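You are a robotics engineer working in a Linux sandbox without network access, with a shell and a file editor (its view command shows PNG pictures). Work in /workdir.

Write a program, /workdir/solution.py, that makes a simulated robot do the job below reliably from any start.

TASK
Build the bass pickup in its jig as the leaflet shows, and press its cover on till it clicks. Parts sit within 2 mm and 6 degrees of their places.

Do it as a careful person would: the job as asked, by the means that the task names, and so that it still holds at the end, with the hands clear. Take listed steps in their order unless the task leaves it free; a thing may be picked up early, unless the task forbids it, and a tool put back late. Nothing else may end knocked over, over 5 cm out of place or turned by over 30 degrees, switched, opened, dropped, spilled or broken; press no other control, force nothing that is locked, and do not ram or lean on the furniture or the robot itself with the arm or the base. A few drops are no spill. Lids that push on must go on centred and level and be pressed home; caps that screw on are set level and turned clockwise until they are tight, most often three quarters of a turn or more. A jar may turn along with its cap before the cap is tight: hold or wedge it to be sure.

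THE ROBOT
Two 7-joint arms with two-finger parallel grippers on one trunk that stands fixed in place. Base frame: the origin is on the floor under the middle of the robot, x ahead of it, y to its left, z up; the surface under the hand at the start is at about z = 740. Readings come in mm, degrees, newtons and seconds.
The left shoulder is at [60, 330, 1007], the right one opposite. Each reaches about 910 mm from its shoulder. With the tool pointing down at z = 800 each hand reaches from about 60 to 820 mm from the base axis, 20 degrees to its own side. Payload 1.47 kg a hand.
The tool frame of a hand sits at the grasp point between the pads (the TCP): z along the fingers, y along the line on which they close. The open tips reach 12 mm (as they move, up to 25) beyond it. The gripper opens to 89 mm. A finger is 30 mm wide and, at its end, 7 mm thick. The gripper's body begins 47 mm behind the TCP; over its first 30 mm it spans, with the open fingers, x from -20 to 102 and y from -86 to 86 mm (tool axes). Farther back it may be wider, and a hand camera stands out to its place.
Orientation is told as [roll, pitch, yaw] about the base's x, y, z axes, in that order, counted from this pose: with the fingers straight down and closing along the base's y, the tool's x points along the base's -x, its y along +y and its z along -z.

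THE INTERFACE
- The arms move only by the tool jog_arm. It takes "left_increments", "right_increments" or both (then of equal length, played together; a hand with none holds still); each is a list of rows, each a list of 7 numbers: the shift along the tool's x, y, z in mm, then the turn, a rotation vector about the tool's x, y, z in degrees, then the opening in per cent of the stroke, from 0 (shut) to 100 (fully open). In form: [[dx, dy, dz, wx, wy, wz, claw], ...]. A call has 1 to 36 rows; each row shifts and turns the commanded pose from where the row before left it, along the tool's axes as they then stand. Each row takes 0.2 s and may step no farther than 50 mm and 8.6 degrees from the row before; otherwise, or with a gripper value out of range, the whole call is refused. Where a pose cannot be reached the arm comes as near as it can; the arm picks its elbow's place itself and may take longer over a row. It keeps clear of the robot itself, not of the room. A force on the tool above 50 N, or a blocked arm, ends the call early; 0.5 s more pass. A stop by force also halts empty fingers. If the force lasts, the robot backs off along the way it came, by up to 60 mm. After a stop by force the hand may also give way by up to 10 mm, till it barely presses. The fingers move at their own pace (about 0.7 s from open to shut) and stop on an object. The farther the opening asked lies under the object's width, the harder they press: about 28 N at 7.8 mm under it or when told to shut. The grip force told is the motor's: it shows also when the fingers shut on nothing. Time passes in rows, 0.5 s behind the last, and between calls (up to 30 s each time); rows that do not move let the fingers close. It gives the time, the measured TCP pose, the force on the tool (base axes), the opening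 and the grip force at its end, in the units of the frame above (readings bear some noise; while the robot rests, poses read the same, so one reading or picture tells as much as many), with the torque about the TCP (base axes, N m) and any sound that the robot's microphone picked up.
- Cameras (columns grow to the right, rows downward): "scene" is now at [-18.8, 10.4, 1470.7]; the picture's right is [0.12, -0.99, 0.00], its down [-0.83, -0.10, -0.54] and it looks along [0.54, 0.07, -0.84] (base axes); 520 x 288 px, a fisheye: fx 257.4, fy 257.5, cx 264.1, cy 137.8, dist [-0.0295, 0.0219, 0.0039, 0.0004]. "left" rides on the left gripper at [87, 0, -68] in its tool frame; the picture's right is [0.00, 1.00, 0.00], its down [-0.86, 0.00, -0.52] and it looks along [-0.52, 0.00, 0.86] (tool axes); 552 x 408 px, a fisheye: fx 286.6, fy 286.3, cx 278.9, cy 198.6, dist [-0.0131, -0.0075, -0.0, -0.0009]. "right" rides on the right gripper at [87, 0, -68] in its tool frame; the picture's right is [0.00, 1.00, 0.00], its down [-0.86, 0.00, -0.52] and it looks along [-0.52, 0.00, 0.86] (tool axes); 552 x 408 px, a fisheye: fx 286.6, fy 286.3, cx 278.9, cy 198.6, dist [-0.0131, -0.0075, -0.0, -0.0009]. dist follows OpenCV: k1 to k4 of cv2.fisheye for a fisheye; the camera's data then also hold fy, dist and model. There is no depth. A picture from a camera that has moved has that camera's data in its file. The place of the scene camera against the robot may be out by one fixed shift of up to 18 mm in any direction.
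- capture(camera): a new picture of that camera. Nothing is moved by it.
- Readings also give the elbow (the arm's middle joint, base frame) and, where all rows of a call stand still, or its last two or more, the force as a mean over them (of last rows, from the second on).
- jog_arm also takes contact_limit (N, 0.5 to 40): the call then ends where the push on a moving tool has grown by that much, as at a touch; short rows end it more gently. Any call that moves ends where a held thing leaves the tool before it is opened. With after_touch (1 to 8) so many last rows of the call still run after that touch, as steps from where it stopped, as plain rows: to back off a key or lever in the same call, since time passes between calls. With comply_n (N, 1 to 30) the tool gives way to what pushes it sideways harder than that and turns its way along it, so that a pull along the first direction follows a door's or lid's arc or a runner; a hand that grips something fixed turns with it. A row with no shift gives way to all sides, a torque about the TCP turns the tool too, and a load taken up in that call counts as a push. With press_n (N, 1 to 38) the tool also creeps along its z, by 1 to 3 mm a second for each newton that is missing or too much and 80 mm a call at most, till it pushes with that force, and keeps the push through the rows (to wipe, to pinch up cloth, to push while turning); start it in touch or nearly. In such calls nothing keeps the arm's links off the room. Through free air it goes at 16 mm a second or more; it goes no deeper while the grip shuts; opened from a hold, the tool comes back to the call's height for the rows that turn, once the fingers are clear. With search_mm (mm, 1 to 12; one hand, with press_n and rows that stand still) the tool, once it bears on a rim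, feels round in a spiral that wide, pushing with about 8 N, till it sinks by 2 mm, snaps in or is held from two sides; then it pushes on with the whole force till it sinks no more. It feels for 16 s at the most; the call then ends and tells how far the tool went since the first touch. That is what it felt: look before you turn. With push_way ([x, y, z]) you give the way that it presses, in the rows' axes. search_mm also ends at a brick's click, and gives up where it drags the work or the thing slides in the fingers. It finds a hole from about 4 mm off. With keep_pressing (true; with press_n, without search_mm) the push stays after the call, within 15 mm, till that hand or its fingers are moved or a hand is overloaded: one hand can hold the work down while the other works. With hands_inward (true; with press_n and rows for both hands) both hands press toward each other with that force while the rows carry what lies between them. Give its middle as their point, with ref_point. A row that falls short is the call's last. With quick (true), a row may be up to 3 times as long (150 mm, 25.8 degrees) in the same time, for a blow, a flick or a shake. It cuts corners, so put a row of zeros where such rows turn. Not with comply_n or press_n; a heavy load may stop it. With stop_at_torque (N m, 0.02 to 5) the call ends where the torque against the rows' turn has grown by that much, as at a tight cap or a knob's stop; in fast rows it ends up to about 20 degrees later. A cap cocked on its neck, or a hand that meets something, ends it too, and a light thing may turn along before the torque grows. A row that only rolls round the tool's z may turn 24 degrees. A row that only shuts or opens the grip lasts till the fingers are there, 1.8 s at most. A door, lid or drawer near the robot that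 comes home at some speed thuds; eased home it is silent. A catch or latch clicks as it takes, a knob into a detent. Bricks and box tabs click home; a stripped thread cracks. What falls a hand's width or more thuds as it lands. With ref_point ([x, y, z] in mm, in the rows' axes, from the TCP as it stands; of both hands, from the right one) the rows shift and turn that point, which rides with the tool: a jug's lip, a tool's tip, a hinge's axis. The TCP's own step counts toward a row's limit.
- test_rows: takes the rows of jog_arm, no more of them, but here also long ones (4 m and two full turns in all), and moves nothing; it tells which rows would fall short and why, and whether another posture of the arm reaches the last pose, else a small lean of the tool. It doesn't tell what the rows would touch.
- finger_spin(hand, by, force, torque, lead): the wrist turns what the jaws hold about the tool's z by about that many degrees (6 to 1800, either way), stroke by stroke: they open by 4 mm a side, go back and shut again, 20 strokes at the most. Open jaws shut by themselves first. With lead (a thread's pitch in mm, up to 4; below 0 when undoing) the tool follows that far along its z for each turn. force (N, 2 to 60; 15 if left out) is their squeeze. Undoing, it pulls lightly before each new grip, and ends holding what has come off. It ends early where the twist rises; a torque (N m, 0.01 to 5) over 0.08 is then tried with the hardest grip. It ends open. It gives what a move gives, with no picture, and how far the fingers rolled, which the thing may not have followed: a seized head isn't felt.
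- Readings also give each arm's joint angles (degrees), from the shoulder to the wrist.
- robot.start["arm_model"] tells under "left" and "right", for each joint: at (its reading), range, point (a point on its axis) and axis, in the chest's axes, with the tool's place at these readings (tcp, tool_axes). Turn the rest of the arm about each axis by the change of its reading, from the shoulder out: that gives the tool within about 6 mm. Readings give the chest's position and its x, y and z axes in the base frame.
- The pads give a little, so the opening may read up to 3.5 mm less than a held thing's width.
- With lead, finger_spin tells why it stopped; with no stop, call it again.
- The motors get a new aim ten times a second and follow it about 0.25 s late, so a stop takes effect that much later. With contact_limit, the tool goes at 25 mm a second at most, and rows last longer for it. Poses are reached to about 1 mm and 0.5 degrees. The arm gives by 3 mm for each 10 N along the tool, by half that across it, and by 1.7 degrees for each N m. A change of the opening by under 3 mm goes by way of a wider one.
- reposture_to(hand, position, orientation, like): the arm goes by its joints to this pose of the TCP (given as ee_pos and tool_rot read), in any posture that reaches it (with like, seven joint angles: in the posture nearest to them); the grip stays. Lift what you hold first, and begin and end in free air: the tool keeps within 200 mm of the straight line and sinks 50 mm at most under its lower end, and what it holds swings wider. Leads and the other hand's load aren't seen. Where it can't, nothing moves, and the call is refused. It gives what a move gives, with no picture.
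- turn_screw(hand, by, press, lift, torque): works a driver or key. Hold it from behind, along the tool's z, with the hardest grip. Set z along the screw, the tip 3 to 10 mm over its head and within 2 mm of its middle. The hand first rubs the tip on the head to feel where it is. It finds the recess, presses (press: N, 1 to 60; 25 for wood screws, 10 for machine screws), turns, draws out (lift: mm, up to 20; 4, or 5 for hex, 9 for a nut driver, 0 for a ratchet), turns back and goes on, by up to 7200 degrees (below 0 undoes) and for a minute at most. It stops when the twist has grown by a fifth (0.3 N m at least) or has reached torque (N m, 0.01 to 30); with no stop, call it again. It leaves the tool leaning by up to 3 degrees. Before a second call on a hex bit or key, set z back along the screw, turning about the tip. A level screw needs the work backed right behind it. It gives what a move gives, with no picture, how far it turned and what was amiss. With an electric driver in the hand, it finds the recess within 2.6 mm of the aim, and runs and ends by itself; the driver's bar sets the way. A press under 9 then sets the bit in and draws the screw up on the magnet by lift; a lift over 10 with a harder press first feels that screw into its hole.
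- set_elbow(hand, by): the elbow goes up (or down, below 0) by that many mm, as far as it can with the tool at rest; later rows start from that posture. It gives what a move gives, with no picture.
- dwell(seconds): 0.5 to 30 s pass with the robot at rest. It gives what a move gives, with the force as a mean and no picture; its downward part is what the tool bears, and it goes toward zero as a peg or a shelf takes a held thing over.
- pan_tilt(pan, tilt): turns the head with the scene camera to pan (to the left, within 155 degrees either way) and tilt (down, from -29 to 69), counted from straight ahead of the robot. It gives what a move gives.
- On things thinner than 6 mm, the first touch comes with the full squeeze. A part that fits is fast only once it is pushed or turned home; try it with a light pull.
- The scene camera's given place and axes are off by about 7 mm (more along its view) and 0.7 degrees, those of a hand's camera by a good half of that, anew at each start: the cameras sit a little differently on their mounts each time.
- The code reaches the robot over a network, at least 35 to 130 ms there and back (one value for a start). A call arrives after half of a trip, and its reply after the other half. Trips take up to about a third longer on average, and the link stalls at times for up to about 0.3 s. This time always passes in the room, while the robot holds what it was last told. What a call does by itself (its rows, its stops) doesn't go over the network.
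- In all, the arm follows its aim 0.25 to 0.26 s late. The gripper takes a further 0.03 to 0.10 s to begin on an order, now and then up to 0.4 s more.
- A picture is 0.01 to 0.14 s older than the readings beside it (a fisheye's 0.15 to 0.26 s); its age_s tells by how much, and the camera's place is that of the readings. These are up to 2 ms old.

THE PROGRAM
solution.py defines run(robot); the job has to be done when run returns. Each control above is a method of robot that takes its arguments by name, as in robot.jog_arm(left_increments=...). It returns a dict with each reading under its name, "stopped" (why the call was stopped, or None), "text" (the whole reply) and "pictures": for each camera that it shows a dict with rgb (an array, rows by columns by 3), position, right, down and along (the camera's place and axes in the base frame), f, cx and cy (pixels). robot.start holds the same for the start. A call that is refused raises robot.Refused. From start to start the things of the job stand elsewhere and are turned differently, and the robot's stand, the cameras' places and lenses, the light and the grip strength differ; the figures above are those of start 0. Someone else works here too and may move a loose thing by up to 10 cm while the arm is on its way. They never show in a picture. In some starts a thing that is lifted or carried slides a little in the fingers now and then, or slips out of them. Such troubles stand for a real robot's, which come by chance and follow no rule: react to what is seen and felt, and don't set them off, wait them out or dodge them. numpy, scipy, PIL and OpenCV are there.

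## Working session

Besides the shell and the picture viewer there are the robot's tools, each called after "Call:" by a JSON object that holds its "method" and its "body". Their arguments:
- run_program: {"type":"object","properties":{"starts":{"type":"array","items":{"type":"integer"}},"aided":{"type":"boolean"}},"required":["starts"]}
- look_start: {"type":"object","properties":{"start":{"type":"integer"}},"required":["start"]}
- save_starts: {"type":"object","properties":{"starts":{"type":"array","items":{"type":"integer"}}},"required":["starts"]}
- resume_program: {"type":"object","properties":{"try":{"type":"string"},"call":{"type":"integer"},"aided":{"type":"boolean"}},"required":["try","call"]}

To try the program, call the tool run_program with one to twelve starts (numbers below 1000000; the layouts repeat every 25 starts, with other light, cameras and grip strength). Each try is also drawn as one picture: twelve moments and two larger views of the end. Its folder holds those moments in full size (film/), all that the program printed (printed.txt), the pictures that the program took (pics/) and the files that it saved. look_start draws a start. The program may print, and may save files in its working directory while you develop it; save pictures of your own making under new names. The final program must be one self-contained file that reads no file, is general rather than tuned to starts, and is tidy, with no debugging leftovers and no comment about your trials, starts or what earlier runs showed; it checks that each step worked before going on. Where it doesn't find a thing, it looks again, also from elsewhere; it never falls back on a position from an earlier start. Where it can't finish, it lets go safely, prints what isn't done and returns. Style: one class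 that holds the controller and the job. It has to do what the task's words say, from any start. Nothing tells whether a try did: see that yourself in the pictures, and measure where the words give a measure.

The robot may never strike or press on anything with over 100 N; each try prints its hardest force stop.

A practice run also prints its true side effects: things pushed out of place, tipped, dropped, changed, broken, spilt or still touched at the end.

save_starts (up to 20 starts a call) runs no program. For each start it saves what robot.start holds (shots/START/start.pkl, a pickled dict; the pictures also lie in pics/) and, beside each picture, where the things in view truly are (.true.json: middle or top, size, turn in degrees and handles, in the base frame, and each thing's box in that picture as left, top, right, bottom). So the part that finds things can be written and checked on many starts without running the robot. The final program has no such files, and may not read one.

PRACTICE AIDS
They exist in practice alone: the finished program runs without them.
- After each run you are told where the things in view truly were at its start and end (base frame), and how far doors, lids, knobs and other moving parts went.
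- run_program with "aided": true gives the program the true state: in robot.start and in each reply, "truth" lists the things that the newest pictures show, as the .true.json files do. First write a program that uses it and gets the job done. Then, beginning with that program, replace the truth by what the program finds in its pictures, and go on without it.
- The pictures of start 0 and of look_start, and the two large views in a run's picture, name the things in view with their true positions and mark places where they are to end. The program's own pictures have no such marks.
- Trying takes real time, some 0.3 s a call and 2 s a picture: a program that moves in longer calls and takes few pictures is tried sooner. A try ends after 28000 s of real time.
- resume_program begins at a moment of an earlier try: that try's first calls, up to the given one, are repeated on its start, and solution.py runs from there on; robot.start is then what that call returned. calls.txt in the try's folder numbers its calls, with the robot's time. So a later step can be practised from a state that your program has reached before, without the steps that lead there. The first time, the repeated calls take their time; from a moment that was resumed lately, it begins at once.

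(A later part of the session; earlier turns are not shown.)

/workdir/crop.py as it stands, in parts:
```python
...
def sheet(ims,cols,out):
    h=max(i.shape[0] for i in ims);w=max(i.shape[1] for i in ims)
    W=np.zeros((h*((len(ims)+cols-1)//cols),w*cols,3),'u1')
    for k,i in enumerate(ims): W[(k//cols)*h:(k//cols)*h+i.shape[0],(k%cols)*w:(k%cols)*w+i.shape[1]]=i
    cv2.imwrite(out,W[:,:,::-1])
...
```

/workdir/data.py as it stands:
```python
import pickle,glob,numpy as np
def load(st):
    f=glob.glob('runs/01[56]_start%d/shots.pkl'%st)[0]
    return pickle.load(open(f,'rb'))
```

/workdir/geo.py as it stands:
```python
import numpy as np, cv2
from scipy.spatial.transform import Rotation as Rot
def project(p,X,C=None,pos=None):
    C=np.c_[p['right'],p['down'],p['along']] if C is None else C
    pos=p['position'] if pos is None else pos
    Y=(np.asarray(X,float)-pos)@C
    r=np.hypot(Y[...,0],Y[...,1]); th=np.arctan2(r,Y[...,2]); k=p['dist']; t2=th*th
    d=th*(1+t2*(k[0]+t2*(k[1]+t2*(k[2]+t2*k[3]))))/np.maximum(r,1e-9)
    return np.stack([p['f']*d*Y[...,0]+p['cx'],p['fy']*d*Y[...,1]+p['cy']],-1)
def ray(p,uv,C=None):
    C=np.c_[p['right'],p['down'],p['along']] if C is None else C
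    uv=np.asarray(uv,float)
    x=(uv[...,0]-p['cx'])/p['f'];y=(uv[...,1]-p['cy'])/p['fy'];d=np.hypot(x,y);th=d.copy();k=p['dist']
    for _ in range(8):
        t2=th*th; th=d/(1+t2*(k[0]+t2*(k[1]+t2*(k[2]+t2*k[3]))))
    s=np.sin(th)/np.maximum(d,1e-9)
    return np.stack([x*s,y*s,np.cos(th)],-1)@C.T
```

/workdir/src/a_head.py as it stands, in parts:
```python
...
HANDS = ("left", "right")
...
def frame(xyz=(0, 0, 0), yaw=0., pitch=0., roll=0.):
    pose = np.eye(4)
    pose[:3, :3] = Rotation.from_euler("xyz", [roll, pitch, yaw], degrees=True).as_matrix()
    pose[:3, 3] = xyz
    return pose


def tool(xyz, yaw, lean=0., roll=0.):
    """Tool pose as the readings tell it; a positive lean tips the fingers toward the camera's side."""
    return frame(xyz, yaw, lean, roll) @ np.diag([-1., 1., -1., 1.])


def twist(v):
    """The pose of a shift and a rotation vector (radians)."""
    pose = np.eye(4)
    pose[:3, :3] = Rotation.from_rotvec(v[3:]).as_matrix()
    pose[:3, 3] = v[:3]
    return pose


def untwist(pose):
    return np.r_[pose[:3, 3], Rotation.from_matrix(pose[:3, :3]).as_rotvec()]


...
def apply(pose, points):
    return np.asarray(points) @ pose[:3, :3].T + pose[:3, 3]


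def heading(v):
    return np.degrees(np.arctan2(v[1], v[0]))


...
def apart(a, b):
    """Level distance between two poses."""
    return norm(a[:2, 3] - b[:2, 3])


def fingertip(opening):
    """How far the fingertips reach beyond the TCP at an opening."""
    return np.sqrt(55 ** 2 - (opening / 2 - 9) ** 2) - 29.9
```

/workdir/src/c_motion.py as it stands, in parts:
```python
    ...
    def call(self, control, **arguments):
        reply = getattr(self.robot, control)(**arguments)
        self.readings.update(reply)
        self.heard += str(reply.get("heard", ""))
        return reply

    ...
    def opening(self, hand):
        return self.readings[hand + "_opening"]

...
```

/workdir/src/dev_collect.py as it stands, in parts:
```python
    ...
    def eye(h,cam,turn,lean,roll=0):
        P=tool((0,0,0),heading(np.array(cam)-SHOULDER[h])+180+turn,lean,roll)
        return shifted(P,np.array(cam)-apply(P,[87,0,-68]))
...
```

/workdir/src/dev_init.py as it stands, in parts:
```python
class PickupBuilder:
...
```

View /workdir/v/m.png

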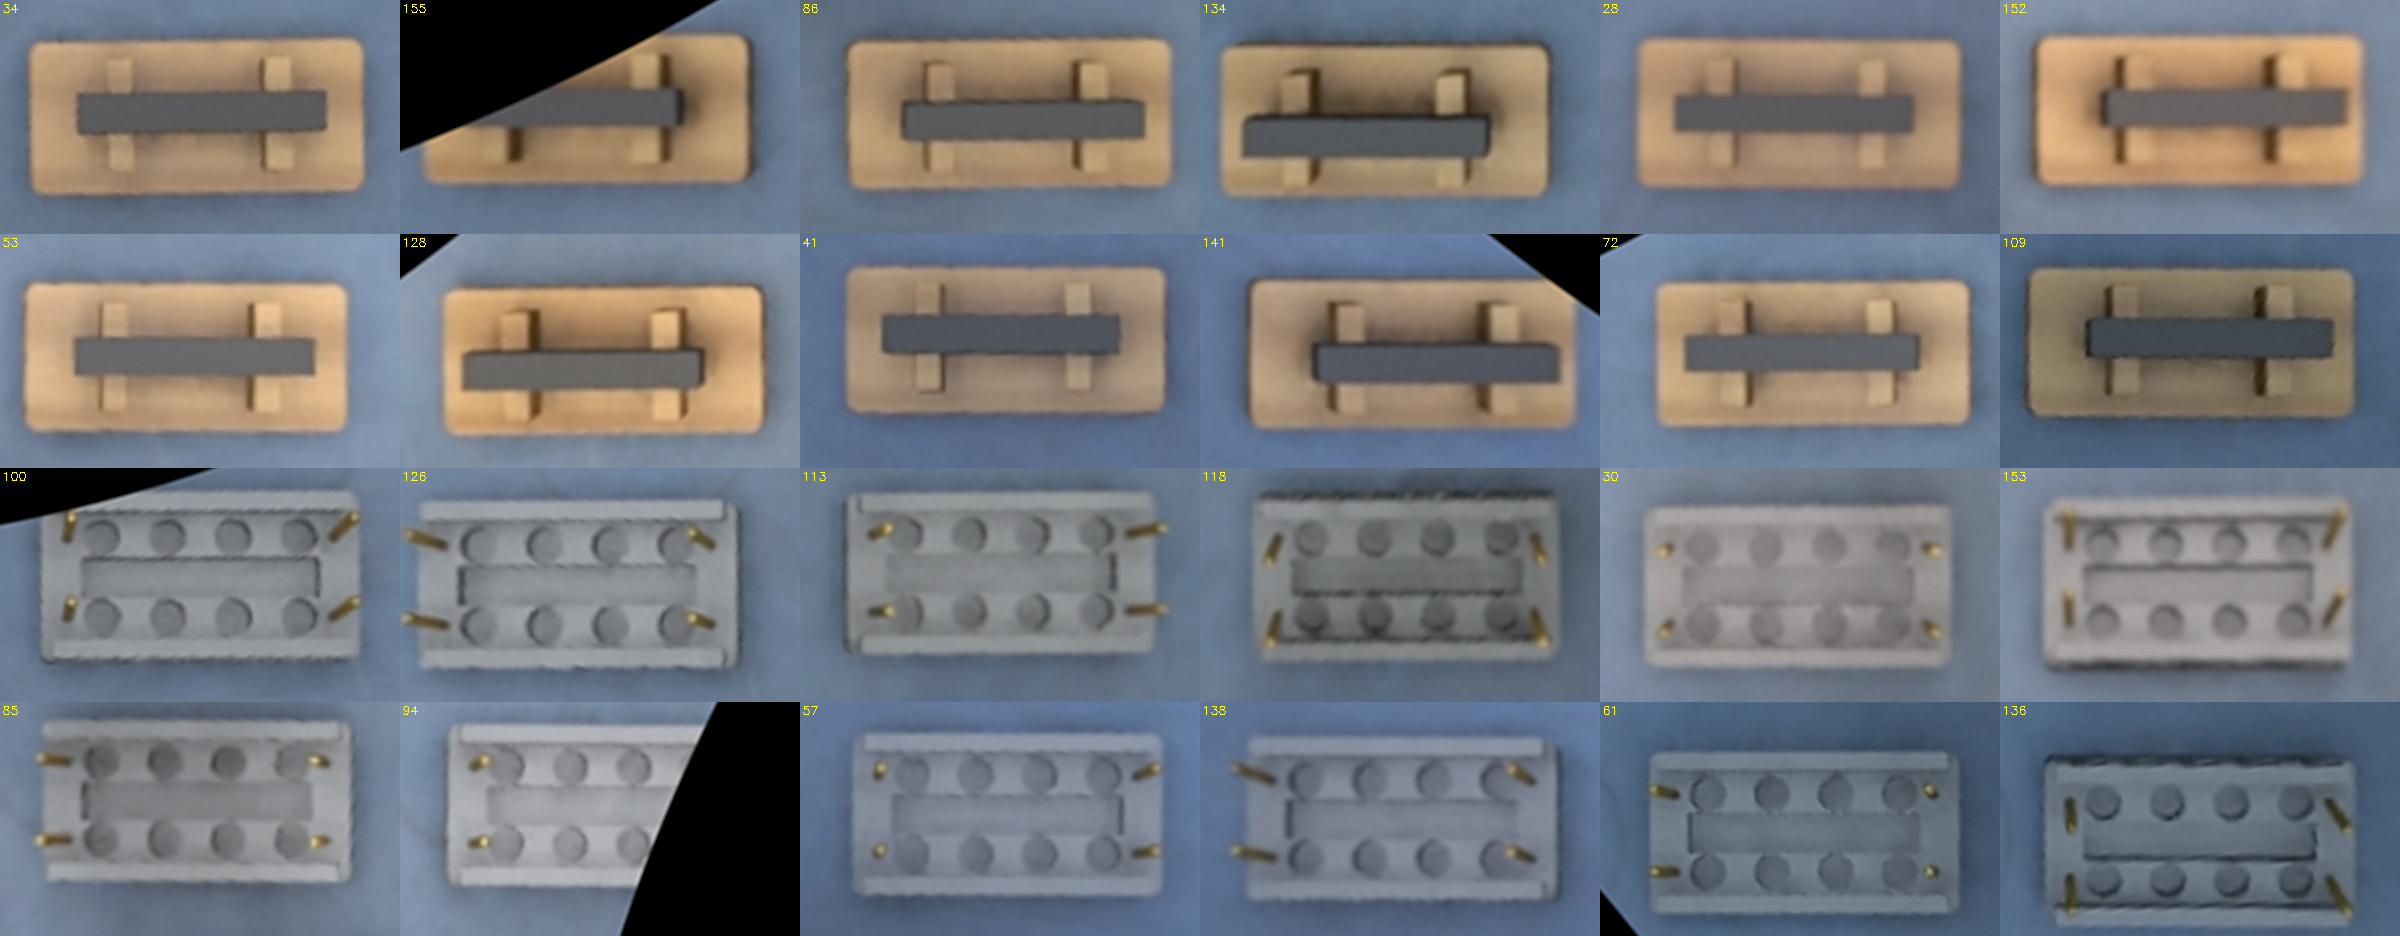

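```bash
cd /workdir && cat > src/b_shapes.py <<'EOF'
# An edge model has a row for each edge point: place, normal, tangent, the change of colour along the
# normal (brighter, bluer), and the range of the cosine between normal and viewer in which it shows.
ALWAYS, OUTLINE, FLANK, FRONT = (-2, 2), (-2, -.02), (-.13, .13), (.35, 2)
BRIGHTER, BLUER = np.eye(2)
COLOUR_AXES = np.array([[.35, .45, .2], [-1, 0, 1]])
POLE_GRID = [(x, y) for y in (11.5, -11.5) for x in (-28.5, -9.5, 9.5, 28.5)]


def line(a, b, normal, colour, shows=ALWAYS, spacing=2.5):
    length = norm(np.subtract(b, a))
    points = np.linspace(a, b, int(length / spacing) + 2)
    return np.c_[points, np.tile(np.r_[normal, np.subtract(b, a) / length, colour, shows], (len(points), 1))]


def rectangle(length, width, z, colour, shows=ALWAYS, y=0., corner=2.):
    a, b = length / 2, width / 2
    return np.vstack([side for s in (-1, 1) for side in (
        line((corner - a, y + s * b, z), (a - corner, y + s * b, z), (0, s, 0), colour, shows),
        line((s * a, y + corner - b, z), (s * a, y + b - corner, z), (s, 0, 0), colour, shows, 1.5))])


def ring(x, y, z, radius, colour, shows=ALWAYS, count=16, arc=(0, 360)):
    angles = np.radians(np.interp(np.arange(count) + .5, (0, count), arc))
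    normals = np.c_[np.cos(angles), np.sin(angles), 0 * angles]
    return np.c_[normals * radius + (x, y, z), normals, np.cross((0, 0, 1), normals),
                 np.tile(np.r_[colour, shows], (count, 1))]


def flanks(x, y, heights, radius, colour):
    edges = np.vstack([ring(x, y, z, radius, colour, FLANK, 24) for z in heights])
    edges[:, 6:9] = 0, 0, 1
    return edges


def shape(size, face, *edges, yaws=range(0, 180, 4)):
    """face is the height of the edges by which the thing is sought, at the given yaws."""
    return Record(size=np.array(size), face=face, edges=np.vstack(edges), yaws=yaws)


SHAPES = {
    "jig": shape((150, 100, 3), 3, rectangle(92.8, 48.8, 3, BRIGHTER),
                 rectangle(72, 14, 3.3, -.6 * BRIGHTER - .8 * BLUER, y=-43),
                 rectangle(150, 100, 2.5, BLUER, OUTLINE, y=-6, corner=7), yaws=range(-132, -47, 4)),
    "leaflet": shape((420, 0, 265), 0, line((-207, 0, 0), (207, 0, 0), (0, -1, 0), BLUER - BRIGHTER, spacing=5),
                     *[line((s * 210, 1, 2), (s * 210, 38, 82), (s, 0, 0), BLUER - BRIGHTER) for s in (-1, 1)],
                     yaws=range(-120, -59, 2)),
    "holder": shape((150, 76, 14), 14, rectangle(150, 76, 13.7, BLUER, OUTLINE, corner=5)),
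    "rest": shape((96, 44, 14), 4, rectangle(96, 44, 4, BLUER, OUTLINE, corner=4)),
    "baseplate": shape((92, 48, 21), 5, rectangle(69.5, 12, 5, BRIGHTER),
                       *[ring(x, y, 5, 5.35, BRIGHTER) for x, y in POLE_GRID],
                       *[flanks(x, y, range(9, 19, 2), 1.5, BLUER) for x in (-38.5, 38.5) for y in (-11.5, 11.5)],
                       *[line((-41, s * 24, 7.5), (41, s * 24, 7.5), (0, s, 0), BLUER, OUTLINE) for s in (-1, 1)],
                       *[line((s * 46, -16, 5), (s * 46, 16, 5), (s, 0, 0), BLUER, OUTLINE) for s in (-1, 1)]),
    "bar": shape((68, 11, 6), 6, rectangle(68, 11, 6, BRIGHTER, OUTLINE, corner=1.5),
                 rectangle(68, 11, 0, BRIGHTER, FRONT, corner=1.5)),
    "coil": shape((86, 22, 13), 13, *[ring(x, 0, 13, 5.1, BRIGHTER) for x, _ in POLE_GRID[:4]],
                  *[ring(x, 0, 13, 2.1, BRIGHTER, count=8) for x in (-38.5, 38.5)],
                  *[line((-31, s * 11, 13), (31, s * 11, 13), (0, s, 0), BLUER, OUTLINE) for s in (-1, 1)],
                  *[ring(s * 32, 0, 13, 11, BLUER, OUTLINE, 12, (-90 * s, 180 - 90 * s)) for s in (-1, 1)]),
    "pole": shape((9.5, 9.5, 24), 24, ring(0, 0, 23.8, 4.4, -BRIGHTER, count=24),
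                  flanks(0, 0, range(3, 21, 3), 4.75, BRIGHTER), ring(0, 0, .3, 4.5, BRIGHTER, FRONT, 24), yaws=[0]),
    "cover": shape((97, 53, 20), 20, *[ring(x, y, 20, 5.3, BRIGHTER) for x, y in POLE_GRID],
                   rectangle(97, 53, 19.5, -BRIGHTER, OUTLINE, corner=6)),
}


EOF
cat > src/d_vision.py <<'EOF'
    # ------------------------------------------------------------------ seeing

    def look(self, hand):
        self.call("dwell", seconds=.5)
        return self.view(hand, self.robot.capture(camera=hand)["pictures"][hand], self.pose(hand), self.opening(hand))

    def view(self, hand, picture, pose, opening):
        return Record(hand=hand, lens=picture, tool=pose, opening=opening,
                      light=((picture["rgb"] / 255.) ** 2.2).astype("f4"))

    def camera(self, view):
        return view.tool @ self.mount[view.hand]

    def project(self, view, points):
        """Pixels of points that are given in the camera's frame."""
        lens = view.lens
        radius = np.hypot(points[..., 0], points[..., 1]) + 1e-9
        angle = np.arctan2(radius, points[..., 2])
        scale = angle * np.polyval([*lens["dist"][::-1], 1], np.minimum(angle, 1.3) ** 2) / radius
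        return points[..., :2] * scale[..., None] * (lens["f"], lens["fy"]) + (lens["cx"], lens["cy"])

    def in_sight(self, view, points):
        """Which points (camera frame) lie in the picture and not behind a finger."""
        pixels, size = self.project(view, points), np.array(view.light.shape[1::-1])
        seen = (abs(pixels - size / 2) < size / 2 - 5).all(-1) & (norm(pixels - size / 2, axis=-1) < .52 * size[0])
        mount = self.mount[view.hand]
        rays = points @ mount[:3, :3].T + 1e-9
        gap, tip = view.opening / 2, fingertip(view.opening)
        for side in (-1, 1):
            for corners in (((-17, gap + .5, -70), (17, gap + 17, tip + 2)), ((-25, gap, -70), (25, 90, tip - 36))):
                a, b = ((np.multiply(corner, (1, side, 1)) - mount[:3, 3]) / rays for corner in corners)
                seen &= np.minimum(a, b).max(-1) > np.minimum(np.maximum(a, b).min(-1), .99)
        return seen

    def trace(self, view, edges, pose, reach):
        """Seeks each edge point of a model across its edge, within reach pixels.

        Returns the points that should show (own and camera frame), how their pixels move across the edge
        with a shift in the camera's frame, and how far off the edges were found (nan: not found).
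        """
        relative = inv(self.camera(view)) @ pose
        toward = (inv(relative)[:3, 3] - edges[:, :3])[:, :2]
        facing = (toward * edges[:, 3:5]).sum(1) / norm(toward, axis=1)
        points = apply(relative, edges[:, :3])
        steep = norm(np.cross(edges[:, 6:9] @ relative[:3, :3].T, points), axis=1) > .2 * norm(points, axis=1)
        shown = (facing > edges[:, 11]) & (facing < edges[:, 12]) & steep & self.in_sight(view, points)
        edges, points = edges[shown], points[shown]
        if not shown.any():
            return points, points, points, np.zeros(0)
        pixels = self.project(view, points)
        slopes = (self.project(view, points[:, None] + .01 * np.eye(3)) - pixels[:, None]) / .01
        outward, along = (np.einsum("nk,nkp->np", edges[:, i:i + 3] @ relative[:3, :3].T, slopes) for i in (3, 6))
        along /= norm(along, axis=1, keepdims=True)
        across = along[:, ::-1] * (-1, 1)
        across *= np.sign((across * outward).sum(1, keepdims=True))
        steps = np.arange(-reach - 2, reach + 2.1, .25)
        probes = (pixels[:, None] + steps[:, None] * across[:, None])
        profile = sum(cv2.remap(view.light, (probes + side * along[:, None]).astype("f4"), None, cv2.INTER_CUBIC)
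                      for side in (-.7, 0, .7)) / 3
        profile = profile / (profile.mean(1, keepdims=True) + .004)
        rise = 4 * gaussian_filter1d((profile * (edges[:, 9:11] @ COLOUR_AXES)[:, None]).sum(2), 2, order=1)
        peaks = (rise > np.roll(rise, 1, 1)) & (rise >= np.roll(rise, -1, 1)) & (abs(steps) <= reach)
        best = np.argmax(peaks * rise * (1 - .5 * (steps / reach) ** 2), 1).clip(1, len(steps) - 2)
        before, peak, after = (rise[np.arange(len(best)), best + i] for i in (-1, 0, 1))
        offset = steps[best] + .125 * (before - after) / np.minimum(before - 2 * peak + after, -1e-9)
        offset[(peak < .025) | (abs(offset) > reach)] = np.nan
        return edges[:, :3], points, np.einsum("nkp,np->nk", slopes, across), offset

    def fit(self, views, kind, guess, spread, reaches=(6, 4, 2.5, 1.5, 1.5), calibrate=False):
        """The pose at which a thing's edges match the views, and the share of its edges that do.

        spread tells how far it may be from guess (3 shifts, 3 turns, in its own frame).
        With calibrate, the camera's mount is fitted too.
        """
        hand, pose = views[0].hand, guess
        spread = np.r_[spread, (4, 4, 4, 1, 1, 1) if calibrate else (1e-6,) * 6] * np.tile([1] * 3 + [np.pi / 180] * 3, 2)
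        mount = self.mount[hand]
        for reach in reaches:
            rows, offsets = [], []
            for view in views:
                own, points, slope, offset = self.trace(view, SHAPES[kind].edges, pose, reach)
                turned = slope @ (inv(self.camera(view)) @ pose)[:3, :3]
                rows.append(np.c_[turned, np.cross(own, turned), -slope, -np.cross(points, slope)] * spread)
                offsets.append(offset)
            rows, offsets = np.vstack(rows), np.concatenate(offsets)
            found = np.isfinite(offsets)
            rows, change = rows[found], np.zeros(12)
            strayed = np.r_[untwist(inv(guess) @ pose), untwist(inv(mount) @ self.mount[hand])] / spread
            for scale in (reach, reach / 3, reach / 5, reach / 5):
                weights = 2 / (1 + ((offsets[found] - rows @ change) / scale) ** 2)
                change = np.linalg.solve(rows.T * weights @ rows + np.eye(12), rows.T * weights @ offsets[found] - strayed)
            pose = pose @ twist((change * spread)[:6])
            if calibrate:
                self.mount[hand] = self.mount[hand] @ twist((change * spread)[6:])
        return pose, (abs(offsets[found] - rows @ change) < .6).sum() / max(len(offsets), 20)

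    def seek(self, views, kind, foot):
        """Rough poses, best first, of things of a kind that stand at the height foot."""
        model = SHAPES[kind]
        nadirs = np.array([self.camera(view)[:2, 3] for view in views])
        cell = max(1, round(model.size[0] / 65))
        corner = nadirs.min(0) - 220
        xs, ys = (np.arange(low, high, 1.3) for low, high in zip(corner, nadirs.max(0) + 220))
        plane = np.stack(np.meshgrid(xs, ys, [foot + model.face]), -1)[:, :, 0]
        field, weights = np.zeros((*plane.shape[:2], 4), "f4"), np.full(plane.shape[:2], .01, "f4")
        for view, nadir in zip(views, nadirs):
            patch = np.ix_(abs(ys - nadir[1]) < 250, abs(xs - nadir[0]) < 250)
            points = apply(inv(self.camera(view)), plane[patch])
            colours = cv2.remap(cv2.GaussianBlur(view.light, (0, 0), .6), self.project(view, points).astype("f4"),
                                None, cv2.INTER_LINEAR)
            colours = cv2.GaussianBlur(np.log(colours + .004) @ COLOUR_AXES.T, (0, 0), .7 * cell)
            slope = np.stack(np.gradient(colours, axis=(1, 0)), -1) * cell
            slope /= np.hypot(norm(slope, axis=-1, keepdims=True), .06)
            weight = self.in_sight(view, points) * np.exp(-(norm(plane[patch][..., :2] - nadir, axis=-1) / 120) ** 2)
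            field[patch] += slope.reshape(*weight.shape, 4) * weight[..., None]
            weights[patch] += weight
        field = (field / weights[..., None])[::cell, ::cell]
        edges = model.edges[abs(model.edges[:, 2] - model.face) < 3]
        half = int(norm(edges[:, :2], axis=1).max() / (1.3 * cell)) + 1
        field = cv2.copyMakeBorder(field, *[half] * 4, cv2.BORDER_CONSTANT)
        scores = []
        for yaw in model.yaws:
            turn = frame(yaw=yaw)[:2, :2].T
            places = np.round(edges[:, :2] @ turn / (1.3 * cell)).astype(int) + half
            template = np.zeros((2 * half + 1, 2 * half + 1, 4), "f4")
            np.add.at(template, (places[:, 1], places[:, 0]),
                      (edges[:, 9:11, None] * (edges[:, 3:5] @ turn)[:, None]).reshape(-1, 4))
            scores.append(cv2.matchTemplate(field, template, cv2.TM_CCORR) / abs(edges[:, 9:11]).sum())
        best, yaws = np.max(scores, 0), np.argmax(scores, 0)
        peaks = np.argwhere((best == cv2.dilate(best, np.ones((11, 11)))) & (best > .25))
        return [(frame((xs[j * cell], ys[i * cell], foot), model.yaws[yaws[i, j]]), best[i, j])
                for i, j in sorted(peaks, key=lambda peak: -best[tuple(peak)])]

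EOF
cat > vt.py <<'EOF'
import time,sys,pickle
from data import load
def build(files,extra=''):
    src=''.join(open('src/'+f+'.py').read() for f in files)+extra
    g={};exec(compile(src,'built','exec'),g);open('built','w').write(src);return g
G=build(['a_head','b_shapes','dev_init','c_motion','d_vision']);globals().update(G)
np.set_printoptions(precision=2,suppress=True,linewidth=200)
def mount_of(p,P):
    C=np.eye(4);u,_,vt=np.linalg.svd(np.c_[p['right'],p['down'],p['along']]);C[:3,:3]=u@vt;C[:3,3]=p['position']
    return inv(P)@C
def setup(s):
    S,st,T=load(s)
    b=PickupBuilder.__new__(PickupBuilder)
    b.mount={h:mount_of(p,tool(pos,r[2],r[1],r[0])) for h,(p,pos,r) in st.items()}
    V=[b.view(h,p,P,o) for n,h,p,P,o,_ in S]
    return b,V[:10],V[10:],T
def show(P): return np.r_[P[:3,3],np.degrees(untwist(P)[3:5]),heading(P[:3,0])]
def overlay(b,v,kind,P,size=(540,400),reach=1.5,pad=12):
    own,pts,sl,off=b.trace(v,SHAPES[kind].edges,P,reach)
    if not len(pts): return np.zeros((size[1],size[0],3),'u1')
    q=b.project(v,pts);lo=q.min(0)-pad;hi=q.max(0)+pad;k=min(size[0]/(hi-lo)[0],size[1]/(hi-lo)[1])
    im=cv2.warpAffine((255*v.light**.35).astype('u1'),np.array([[k,0,-lo[0]*k],[0,k,-lo[1]*k]]),size,flags=cv2.INTER_CUBIC)
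    for a,d in zip(q,off): cv2.circle(im,tuple(np.round((a-lo)*k*4).astype(int)),5,(0,255,0) if abs(d)<.6 else (255,0,0) if np.isfinite(d) else (0,0,255),-1,cv2.LINE_AA,2)
    return im[::-1,::-1].copy()
EOF
cat > t.py <<'EOF'
from vt import *
for s in range(25,37):
    b,SV,JV,T=setup(s);J=np.array(T['pole holder'][0]['centre'])+[-10,190,12]
    t=time.time();c=b.seek(SV[5:6],'jig',759);t1=time.time()-t
    P,q=b.fit(SV[5:6],'jig',c[0][0],(10,10,3,.3,.3,5))
    print(s,[round(float(x[1]),2) for x in c[:3]],show(P)-np.r_[J,0,0,-90],round(q,2),round(t1,2))
    for h in HANDS:
        V=[v for v in JV if v.hand==h];m0=b.mount[h]
        t=time.time()
        Q,q=b.fit(V,'jig',P,(10,10,3,.3,.3,3),(16,12,8,5,3,2,1.5,1.5),True)
        d=untwist(inv(m0)@b.mount[h]);d[3:]=np.degrees(d[3:])
        print('   ',h,len(V),show(Q)-np.r_[J,0,0,-90],round(q,2),d,round(time.time()-t,2))
EOF
python3 t.py
```

```text
25 [0.94, 0.44, 0.4] [ 1.3   2.99 -1.58  0.34  0.12 -0.54] 0.77 0.55
    left 5 [-0.4   0.03 -0.51 -0.13 -0.14 -0.4 ] 0.69 [-1.43 -4.23  8.25 -0.   -0.02  0.71] 0.73
    right 5 [-0.29  0.14 -0.94  0.27 -0.16  0.33] 0.71 [ 0.03  2.67  0.46  0.17  0.51 -0.57] 0.73
26 [0.92, 0.41, 0.37] [-0.91 -3.54 -1.18  0.18 -0.13 -0.03] 0.75 0.53
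    left 5 [-0.24  0.12 -0.84 -0.04 -0.19 -0.01] 0.73 [-0.38  1.83  8.79 -0.39  0.24 -0.09] 0.74
    right 5 [-0.24  0.25 -0.57  0.1  -0.03 -0.67] 0.74 [-3.85 -2.12 -0.19 -0.1  -0.06  0.61] 0.74
27 [0.69, 0.46, 0.37] [ 0.52  2.17  4.79 -0.3  -0.06 -0.48] 0.99 0.54
    left 5 [-0.26  0.27 -0.26  0.03 -0.13  0.27] 0.76 [-4.15  1.51  0.14 -0.04  0.01 -0.08] 0.73
    right 5 [-0.11  0.12  0.19 -0.1  -0.04 -0.1 ] 0.76 [ 0.13 -0.04  3.14  0.08  0.39 -0.12] 0.67
28 [0.95, 0.38, 0.38] [-0.22  3.74 -3.03 -0.05 -0.07  0.21] 0.9 0.6
    left 5 [-0.31  0.29 -0.52  0.14 -0.05  0.4 ] 0.67 [-2.37 -3.18 -0.7  -0.06  0.55 -0.41] 0.63
    right 5 [-0.31  0.25 -0.73  0.32 -0.02 -0.65] 0.77 [ 3.21  2.34 -0.61  0.02 -0.37  0.85] 0.72
29 [0.95, 0.44, 0.41] [ 1.06  1.24 -0.86  0.25  0.02 -0.3 ] 0.94 0.56
    left 5 [-0.23  0.32 -0.51 -0.02 -0.2   0.08] 0.78 [ 2.6  -0.59 -0.81  0.32 -0.17  0.15] 0.75
    right 5 [-0.17  0.22 -0.26  0.13 -0.14  0.26] 0.79 [-1.34  0.56 -0.05 -0.17  0.44 -0.42] 0.75
30 [0.88, 0.41, 0.38] [ 2.42  3.58 -1.81  0.19 -0.29 -0.17] 0.94 0.77
    left 5 [-0.22  0.33  0.14 -0.14 -0.33 -0.16] 0.71 [ 2.01 -0.97  0.01 -0.31  0.42  0.52] 0.63
    right 5 [-0.3   0.13 -0.36  0.26 -0.25 -0.49] 0.78 [ 1.2   2.17 -1.06 -0.34  0.2   0.39] 0.74
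31 [0.93, 0.39, 0.37] [-2.86  1.53 -4.46 -0.24 -0.12  0.26] 0.86 0.58
    left 5 [-0.35  0.15 -0.26  0.   -0.06 -0.75] 0.76 [ 3.67 -3.77 -1.58 -0.2   0.09  0.34] 0.73
    right 5 [-0.32  0.2  -0.76  0.12 -0.19 -0.15] 0.73 [ 2.34 -0.32 -2.4   0.   -0.21  0.39] 0.76
32 [0.61, 0.41, 0.3] [-2.59  2.65 -1.98 -0.17 -0.14 -0.64] 0.99 0.6
    left 5 [-0.15 -0.11 -0.36  0.13 -0.11 -0.48] 0.78 [-4.03 -3.21  4.88 -0.66 -0.36  0.37] 0.74
    right 5 [-0.16 -0.18  0.01  0.41 -0.08 -0.53] 0.77 [ 2.95 -2.11 -2.69  0.13  0.   -0.01] 0.76
33 [0.96, 0.42, 0.4] [ 3.41  0.52 -4.51  0.31 -0.09  0.02] 0.87 0.59
    left 5 [-0.28  0.03  0.84  0.04 -0.12  0.35] 0.8 [-3.82 -2.08 -0.59 -0.41  0.12 -0.14] 0.75
    right 5 [-0.08 -0.16 -0.45  0.1   0.01 -0.08] 0.74 [-0.88  3.24 -1.83 -0.27 -0.13  0.06] 0.74
34 [0.71, 0.46, 0.4] [-4.6   1.99  0.94  0.4   0.3  -0.19] 0.82 0.61
    left 5 [-0.34  0.34 -0.26 -0.01 -0.24  0.18] 0.73 [-4.44  0.89  6.73  0.15  0.08 -0.01] 0.72
    right 5 [-0.35  0.05 -0.22  0.2  -0.12 -0.11] 0.7 [ 0.52 -3.77  3.14  0.23  0.11  0.23] 0.76
35 [0.89, 0.42, 0.4] [-2.22 -0.32 -9.7   0.51  0.01  0.15] 0.84 0.58
    left 5 [-0.23 -0.01 -0.37  0.07 -0.18 -0.05] 0.76 [ 3.33  0.39  2.43  0.23  0.19 -0.26] 0.74
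    right 5 [-0.26 -0.05  0.58  0.09 -0.14 -0.06] 0.77 [-0.92 -1.12 -9.68 -0.72  0.04  0.34] 0.68
36 [0.95, 0.38, 0.33] [ 0.63 -1.14  1.4  -0.15  0.1  -0.55] 0.89 0.54
    left 5 [-0.03  0.15  0.03 -0.15  0.06  0.07] 0.79 [-1.53 -4.49 -7.35 -0.15 -0.2  -0.22] 0.74
    right 5 [-0.14  0.34  0.49 -0.09  0.   -1.  ] 0.77 [-1.8   0.33  1.82  0.13 -0.26  0.55] 0.73
```

```bash
cd /workdir && cat > t.py <<'EOF'
from vt import *
from crop import sheet
ims=[]
for s in range(25,37):
    b,SV,JV,T=setup(s);J=np.array(T['pole holder'][0]['centre'])+[-10,190,12]
    P=frame(J,-90)
    for h in HANDS:
        V=[v for v in JV+SV if v.hand==h and apart(b.camera(v),P)<230];m0=b.mount[h]
        Q,q=b.fit(V,'jig',P,(10,10,3,.3,.3,3),(16,12,8,5,3,2,1.5,1.5),True)
        d=untwist(inv(m0)@b.mount[h]);d[3:]=np.degrees(d[3:])
        print(s,h,len(V),show(Q)-np.r_[J,0,0,-90],round(q,2),d)
        if s==28: ims+=[overlay(b,v,'jig',Q) for v in V[:6]]
sheet(ims,4,'v/m.png')
EOF
python3 t.py
```

```text
25 left 7 [-0.42 -0.05 -0.52 -0.01 -0.06 -0.08] 0.68 [-1.19 -4.19  8.27  0.01 -0.03  0.37]
25 right 7 [-0.29  0.22 -0.84  0.12 -0.22 -0.12] 0.71 [-0.12  2.56  0.34  0.11  0.44 -0.13]
26 left 6 [-0.23  0.03 -0.8   0.04 -0.04  0.  ] 0.74 [-0.34  1.75  8.74 -0.43  0.22 -0.1 ]
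26 right 8 [-0.24  0.39 -0.64 -0.05 -0.28  0.1 ] 0.72 [-3.86 -2.   -0.13 -0.07  0.13 -0.14]
27 left 7 [-0.23  0.23 -0.27  0.01  0.05  0.01] 0.76 [-4.01  1.28  0.16 -0.11 -0.09  0.16]
27 right 7 [-0.15  0.15 -0.03 -0.03 -0.12 -0.03] 0.82 [ 0.09  0.39  3.46  0.25  0.42 -0.19]
28 left 7 [-0.29  0.27 -0.51  0.24  0.07  0.  ] 0.69 [-2.03 -3.33 -0.72 -0.11  0.34 -0.05]
28 right 7 [-0.26  0.36 -0.61  0.05 -0.16 -0.02] 0.77 [ 2.87  1.77 -0.85 -0.16 -0.1   0.27]
29 left 7 [-0.24  0.3  -0.44  0.11 -0.13  0.06] 0.79 [ 3.22 -0.81 -0.9   0.24 -0.38  0.13]
29 right 7 [-0.18  0.3  -0.25  0.05 -0.27  0.01] 0.8 [-1.51  0.57 -0.06 -0.17  0.44 -0.16]
30 left 7 [-0.21  0.24  0.14 -0.06 -0.11  0.08] 0.71 [ 2.42 -1.08 -0.   -0.35  0.34  0.25]
30 right 7 [-0.26  0.2  -0.23  0.12 -0.25  0.09] 0.78 [ 1.73  2.03 -1.23 -0.38  0.18 -0.21]
31 left 7 [-0.37  0.11 -0.18  0.01 -0.04  0.03] 0.78 [ 3.53 -3.75 -1.65 -0.18  0.31 -0.42]
31 right 7 [-0.26  0.3  -0.54 -0.15 -0.21 -0.06] 0.72 [ 2.33 -0.92 -2.75 -0.21 -0.18  0.31]
32 left 8 [-0.14 -0.14 -0.44  0.11 -0.01 -0.02] 0.78 [-3.93 -3.1   5.05 -0.62 -0.28 -0.08]
32 right 7 [-0.12 -0.11 -0.03  0.22 -0.18  0.14] 0.82 [ 2.69 -2.34 -2.7   0.07  0.24 -0.66]
33 left 7 [-0.26 -0.01  0.85  0.05 -0.04  0.18] 0.83 [-3.97 -2.14 -0.62 -0.43  0.12  0.04]
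33 right 7 [-0.08 -0.05 -0.34 -0.07 -0.12 -0.15] 0.77 [-0.92  3.08 -2.01 -0.34 -0.13  0.13]
34 left 8 [-0.32  0.29 -0.16  0.12 -0.13  0.05] 0.74 [-4.09  0.65  6.57  0.06 -0.08  0.09]
34 right 7 [-0.33  0.18 -0.26  0.03 -0.28  0.18] 0.71 [ 0.53 -3.81  3.17  0.23  0.18 -0.06]
35 left 7 [-0.23 -0.06 -0.3   0.17 -0.09  0.01] 0.74 [ 3.61  0.31  2.34  0.2   0.1  -0.33]
35 right 7 [-0.25  0.04  0.65 -0.02 -0.21 -0.12] 0.77 [-0.5  -1.   -9.73 -0.69 -0.1   0.35]
36 left 7 [-0.04  0.12  0.01 -0.07  0.09  0.02] 0.82 [-1.42 -4.43 -7.32 -0.13 -0.24 -0.18]
36 right 9 [-0.19  0.38  0.22 -0.05 -0.13  0.02] 0.8 [-1.99  0.61  2.18  0.24  0.05 -0.42]
```

View /workdir/v/m.png

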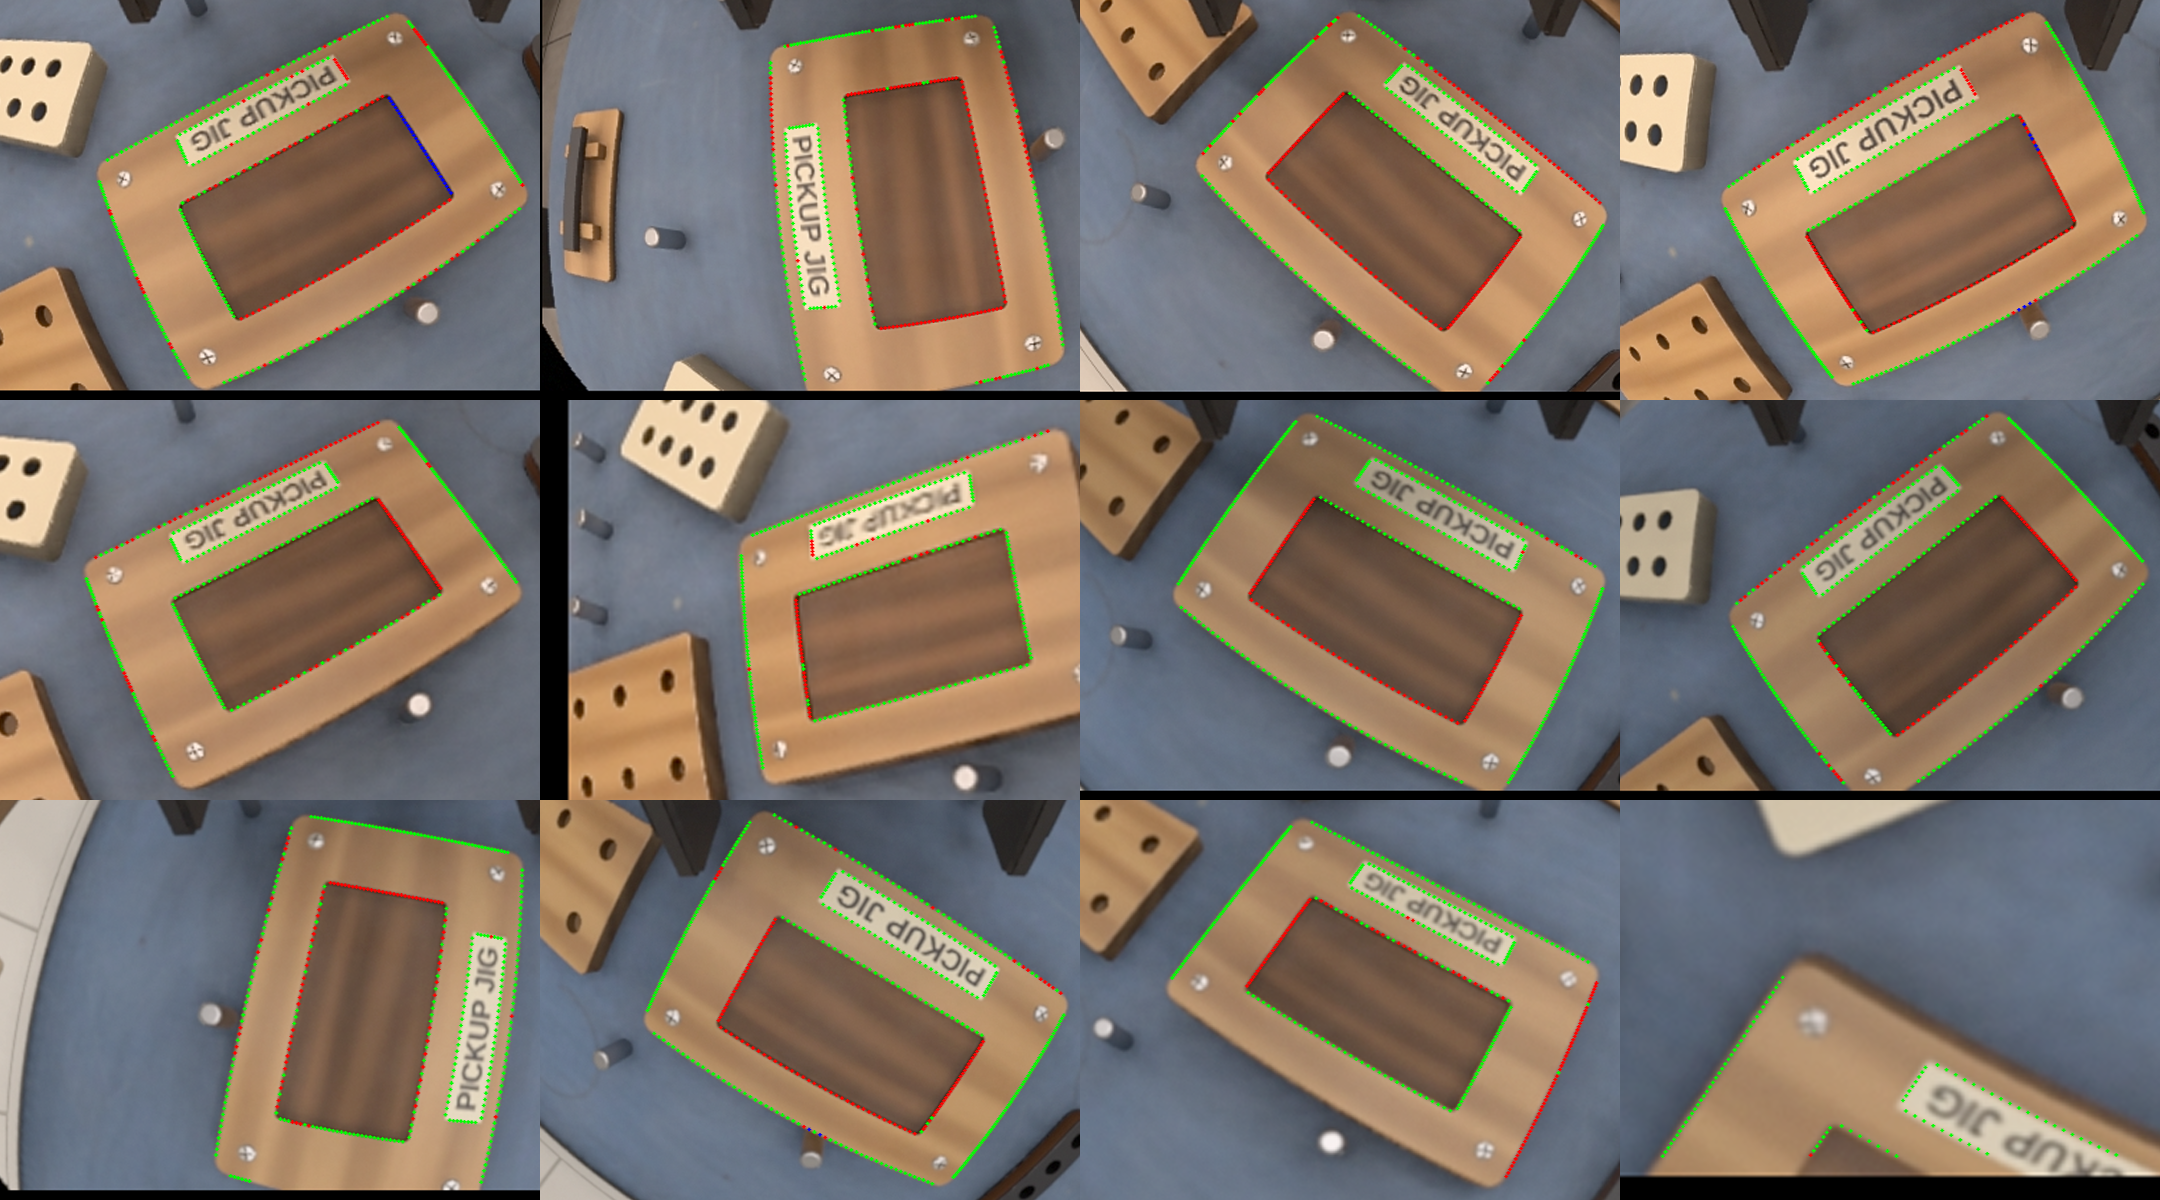

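```bash
cd /workdir && cat >> vt.py <<'EOF'
def residuals(b,items,kind,groups,reach=2.5):
    """items: (view,pose); groups: name->fn(edge rows)->mask; prints the regression on normal and z shift"""
    E=SHAPES[kind].edges
    for name,fn in groups.items():
        e=E[fn(E)];A=[];y=[];n=0
        for bb,v,P in items:
            own,pts,sl,off=bb.trace(v,e,P,reach)
            if not len(own): continue
            R=(inv(bb.camera(v))@P)[:3,:3]
            idx=[np.flatnonzero((e[:,:3]==o).all(1))[0] for o in own]
            A.append(np.c_[((sl@R)*e[idx,3:6]).sum(1),(sl@R)[:,2]]);y.append(off)
        if not A: continue
        A=np.vstack(A);y=np.concatenate(y);ok=np.isfinite(y);A=A[ok];y=y[ok];w=np.ones(len(y))
        for _ in range(5):
            c=np.linalg.solve(A.T*w@A+1e-3*np.eye(2),A.T*w@y);w=1/(1+((y-A@c)/.4)**2)
        print('%-12s n=%d found %.2f  dn only %.2f | dn %.2f dz %.2f  mad %.2f'%(name,len(ok),ok.mean(),np.median(y/A[:,0]),*c,np.median(abs(y-A@c))))
def calibrated(s):
    b,SV,JV,T=setup(s);J=np.array(T['pole holder'][0]['centre'])+[-10,190,12]
    P=frame(J,-90);b.jig={}
    for h in HANDS:
        V=[v for v in JV+SV if v.hand==h and apart(b.camera(v),P)<230]
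        b.jig[h],q=b.fit(V,'jig',P,(10,10,3,.05,.05,3),(16,12,8,5,3,2,1.5,1.5),True)
        b.q=q
    return b,SV,JV,T,J
EOF
cat > t.py <<'EOF'
from vt import *
items=[]
for s in range(25,37):
    b,SV,JV,T,J=calibrated(s)
    items+=[(b,v,b.jig[v.hand]) for v in JV]
    print(s,b.q,*[show(b.jig[h])-np.r_[J,0,0,-90] for h in HANDS])
g={}
for nm,z in (('pocket',3),('label',3.3),('outer',2.5)):
    for ax,sg in product((0,1),(1,-1)):
        g['%s%s%+d'%(nm,'xy'[ax],sg)]=lambda E,z=z,ax=ax,sg=sg:(abs(E[:,2]-z)<.01)&(E[:,3+ax]*sg>.5)
residuals(b,items,'jig',g)
EOF
python3 t.py
```

```text
25 0.707550938873352 [-0.41 -0.07 -0.51 -0.   -0.01 -0.07] [-0.26  0.19 -0.78  0.01 -0.04 -0.17]
26 0.7136593591905565 [-0.23  0.02 -0.79  0.01  0.01  0.01] [-0.22  0.29 -0.67 -0.02 -0.05  0.08]
27 0.8174889691135179 [-0.23  0.25 -0.27  0.    0.01  0.02] [-0.14  0.11 -0.05 -0.02 -0.03 -0.04]
28 0.7532365633581797 [-0.28  0.34 -0.59  0.04  0.02  0.  ] [-0.23  0.33 -0.61  0.   -0.03 -0.03]
29 0.7837837837837838 [-0.21  0.29 -0.4   0.02 -0.01  0.1 ] [-0.14  0.25 -0.26 -0.01 -0.05 -0.04]
30 0.7744893705710713 [-0.21  0.2   0.16 -0.02 -0.02  0.08] [-0.23  0.17 -0.18  0.01 -0.05  0.05]
31 0.7106283941039565 [-0.36  0.1  -0.18 -0.   -0.    0.03] [-0.25  0.21 -0.55 -0.03 -0.04 -0.07]
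32 0.798046875 [-0.13 -0.13 -0.45  0.02  0.01 -0.02] [-0.08 -0.09 -0.01  0.03 -0.03  0.1 ]
33 0.7592666400956556 [-0.24 -0.01  0.86  0.01  0.    0.2 ] [-0.07 -0.11 -0.36 -0.02 -0.02 -0.16]
34 0.6929165017807677 [-0.3   0.29 -0.21  0.02 -0.01  0.06] [-0.31  0.11 -0.23 -0.01 -0.06  0.15]
35 0.7750197005516154 [-0.2  -0.04 -0.28  0.03 -0.    0.08] [-0.23 -0.02  0.62 -0.01 -0.04 -0.14]
36 0.7929674663161353 [-0.06  0.12 -0.02 -0.01  0.01  0.  ] [-0.18  0.34  0.2  -0.02 -0.03  0.01]
pocketx+1    n=3720 found 1.00  dn only 0.46 | dn 0.28 dz 0.57  mad 0.15
pocketx-1    n=3720 found 1.00  dn only 0.51 | dn 0.34 dz 0.52  mad 0.15
pockety+1    n=4440 found 1.00  dn only 0.50 | dn 0.43 dz 0.47  mad 0.14
pockety-1    n=4440 found 1.00  dn only 0.18 | dn 0.06 dz 0.60  mad 0.11
labelx+1     n=960 found 1.00  dn only 0.12 | dn 0.02 dz 0.50  mad 0.15
labelx-1     n=960 found 1.00  dn only 0.19 | dn 0.08 dz 0.43  mad 0.15
labely+1     n=3480 found 1.00  dn only -0.09 | dn -0.01 dz 0.33  mad 0.11
labely-1     n=3480 found 1.00  dn only 0.04 | dn 0.04 dz 0.03  mad 0.10
outerx+1     n=6389 found 1.00  dn only -0.09 | dn -0.28 dz 0.39  mad 0.20
outerx-1     n=6374 found 1.00  dn only -0.07 | dn -0.26 dz 0.40  mad 0.15
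outery+1     n=5316 found 1.00  dn only -0.07 | dn -0.04 dz -0.12  mad 0.12
outery-1     n=6656 found 1.00  dn only -0.33 | dn -0.19 dz -0.34  mad 0.13
```

```bash
cd /workdir && python3 - <<'EOF'
s=open('src/b_shapes.py').read()
s=s.replace("rectangle(92.8, 48.8, 3, BRIGHTER)","rectangle(93.8, 49.6, 3, BRIGHTER)").replace("rectangle(72, 14, 3.3, -.6 * BRIGHTER - .8 * BLUER, y=-43)","rectangle(72.2, 14, 3.3, -.6 * BRIGHTER - .8 * BLUER, y=-43.3)").replace("rectangle(150, 100, 2.5, BLUER, OUTLINE, y=-6, corner=7)","rectangle(149.7, 99.7, 2.5, BLUER, OUTLINE, y=-6.1, corner=7)")
open('src/b_shapes.py','w').write(s)
EOF
python3 t.py
```

```text
25 0.9101391650099404 [-0.11 -0.01 -0.3   0.03 -0.03 -0.04] [ 0.06  0.11 -0.67  0.06 -0.03 -0.14]
26 0.9151006711409396 [ 0.03  0.11 -0.77 -0.01 -0.05 -0.04] [ 0.01  0.32 -0.53 -0.02 -0.08  0.09]
27 0.9920255183413078 [ 0.01  0.29 -0.09  0.04  0.01  0.03] [ 0.12  0.1   0.15 -0.04 -0.06 -0.03]
28 0.9500195236235845 [-0.01  0.46 -0.08  0.04 -0.01  0.1 ] [-0.    0.29 -0.4   0.02 -0.05 -0.02]
29 0.9798418972332016 [-0.01  0.35 -0.28  0.   -0.06  0.07] [ 0.06  0.21 -0.18  0.   -0.08  0.02]
30 0.9427860696517413 [ 0.02  0.21  0.28  0.01 -0.04  0.08] [-0.    0.15 -0.05  0.02 -0.06  0.05]
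31 0.9414032382420972 [-0.15  0.18 -0.18  0.03 -0.02  0.06] [-0.03  0.22 -0.37 -0.04 -0.09 -0.09]
32 0.9278189621537261 [ 0.09 -0.07 -0.36  0.04  0.02 -0.07] [ 0.02 -0.19  0.23  0.04 -0.04  0.14]
33 0.9869203329369798 [-0.05  0.04  0.91  0.02 -0.01  0.16] [ 0.13 -0.12 -0.34 -0.01 -0.03 -0.05]
34 0.9173228346456693 [-0.06  0.34 -0.18  0.02 -0.03  0.05] [-0.04  0.11 -0.08  0.   -0.07  0.15]
35 0.973343786750294 [ 0.03  0.02 -0.21  0.05 -0.03  0.05] [-0.    0.01  0.66 -0.03 -0.05 -0.14]
36 0.9558534990189667 [ 0.14  0.18  0.19  0.01 -0.01  0.02] [-0.03  0.26  0.33 -0.05 -0.05  0.02]
pocketx+1    n=3840 found 1.00  dn only -0.02 | dn -0.12 dz 0.37  mad 0.14
pocketx-1    n=3840 found 1.00  dn only 0.00 | dn -0.09 dz 0.29  mad 0.13
pockety+1    n=4440 found 1.00  dn only -0.10 | dn -0.14 dz 0.29  mad 0.11
pockety-1    n=4440 found 1.00  dn only -0.01 | dn -0.09 dz 0.38  mad 0.10
labelx+1     n=960 found 1.00  dn only 0.04 | dn -0.01 dz 0.29  mad 0.15
labelx-1     n=960 found 1.00  dn only 0.07 | dn 0.02 dz 0.23  mad 0.13
labely+1     n=3480 found 1.00  dn only -0.01 | dn 0.02 dz 0.11  mad 0.09
labely-1     n=3480 found 1.00  dn only -0.03 | dn 0.04 dz -0.20  mad 0.11
outerx+1     n=6396 found 1.00  dn only 0.07 | dn -0.00 dz 0.19  mad 0.22
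outerx-1     n=6378 found 1.00  dn only 0.07 | dn -0.03 dz 0.21  mad 0.15
outery+1     n=5321 found 1.00  dn only -0.01 | dn 0.05 dz -0.19  mad 0.12
outery-1     n=6657 found 1.00  dn only -0.09 | dn 0.14 dz -0.60  mad 0.13
```

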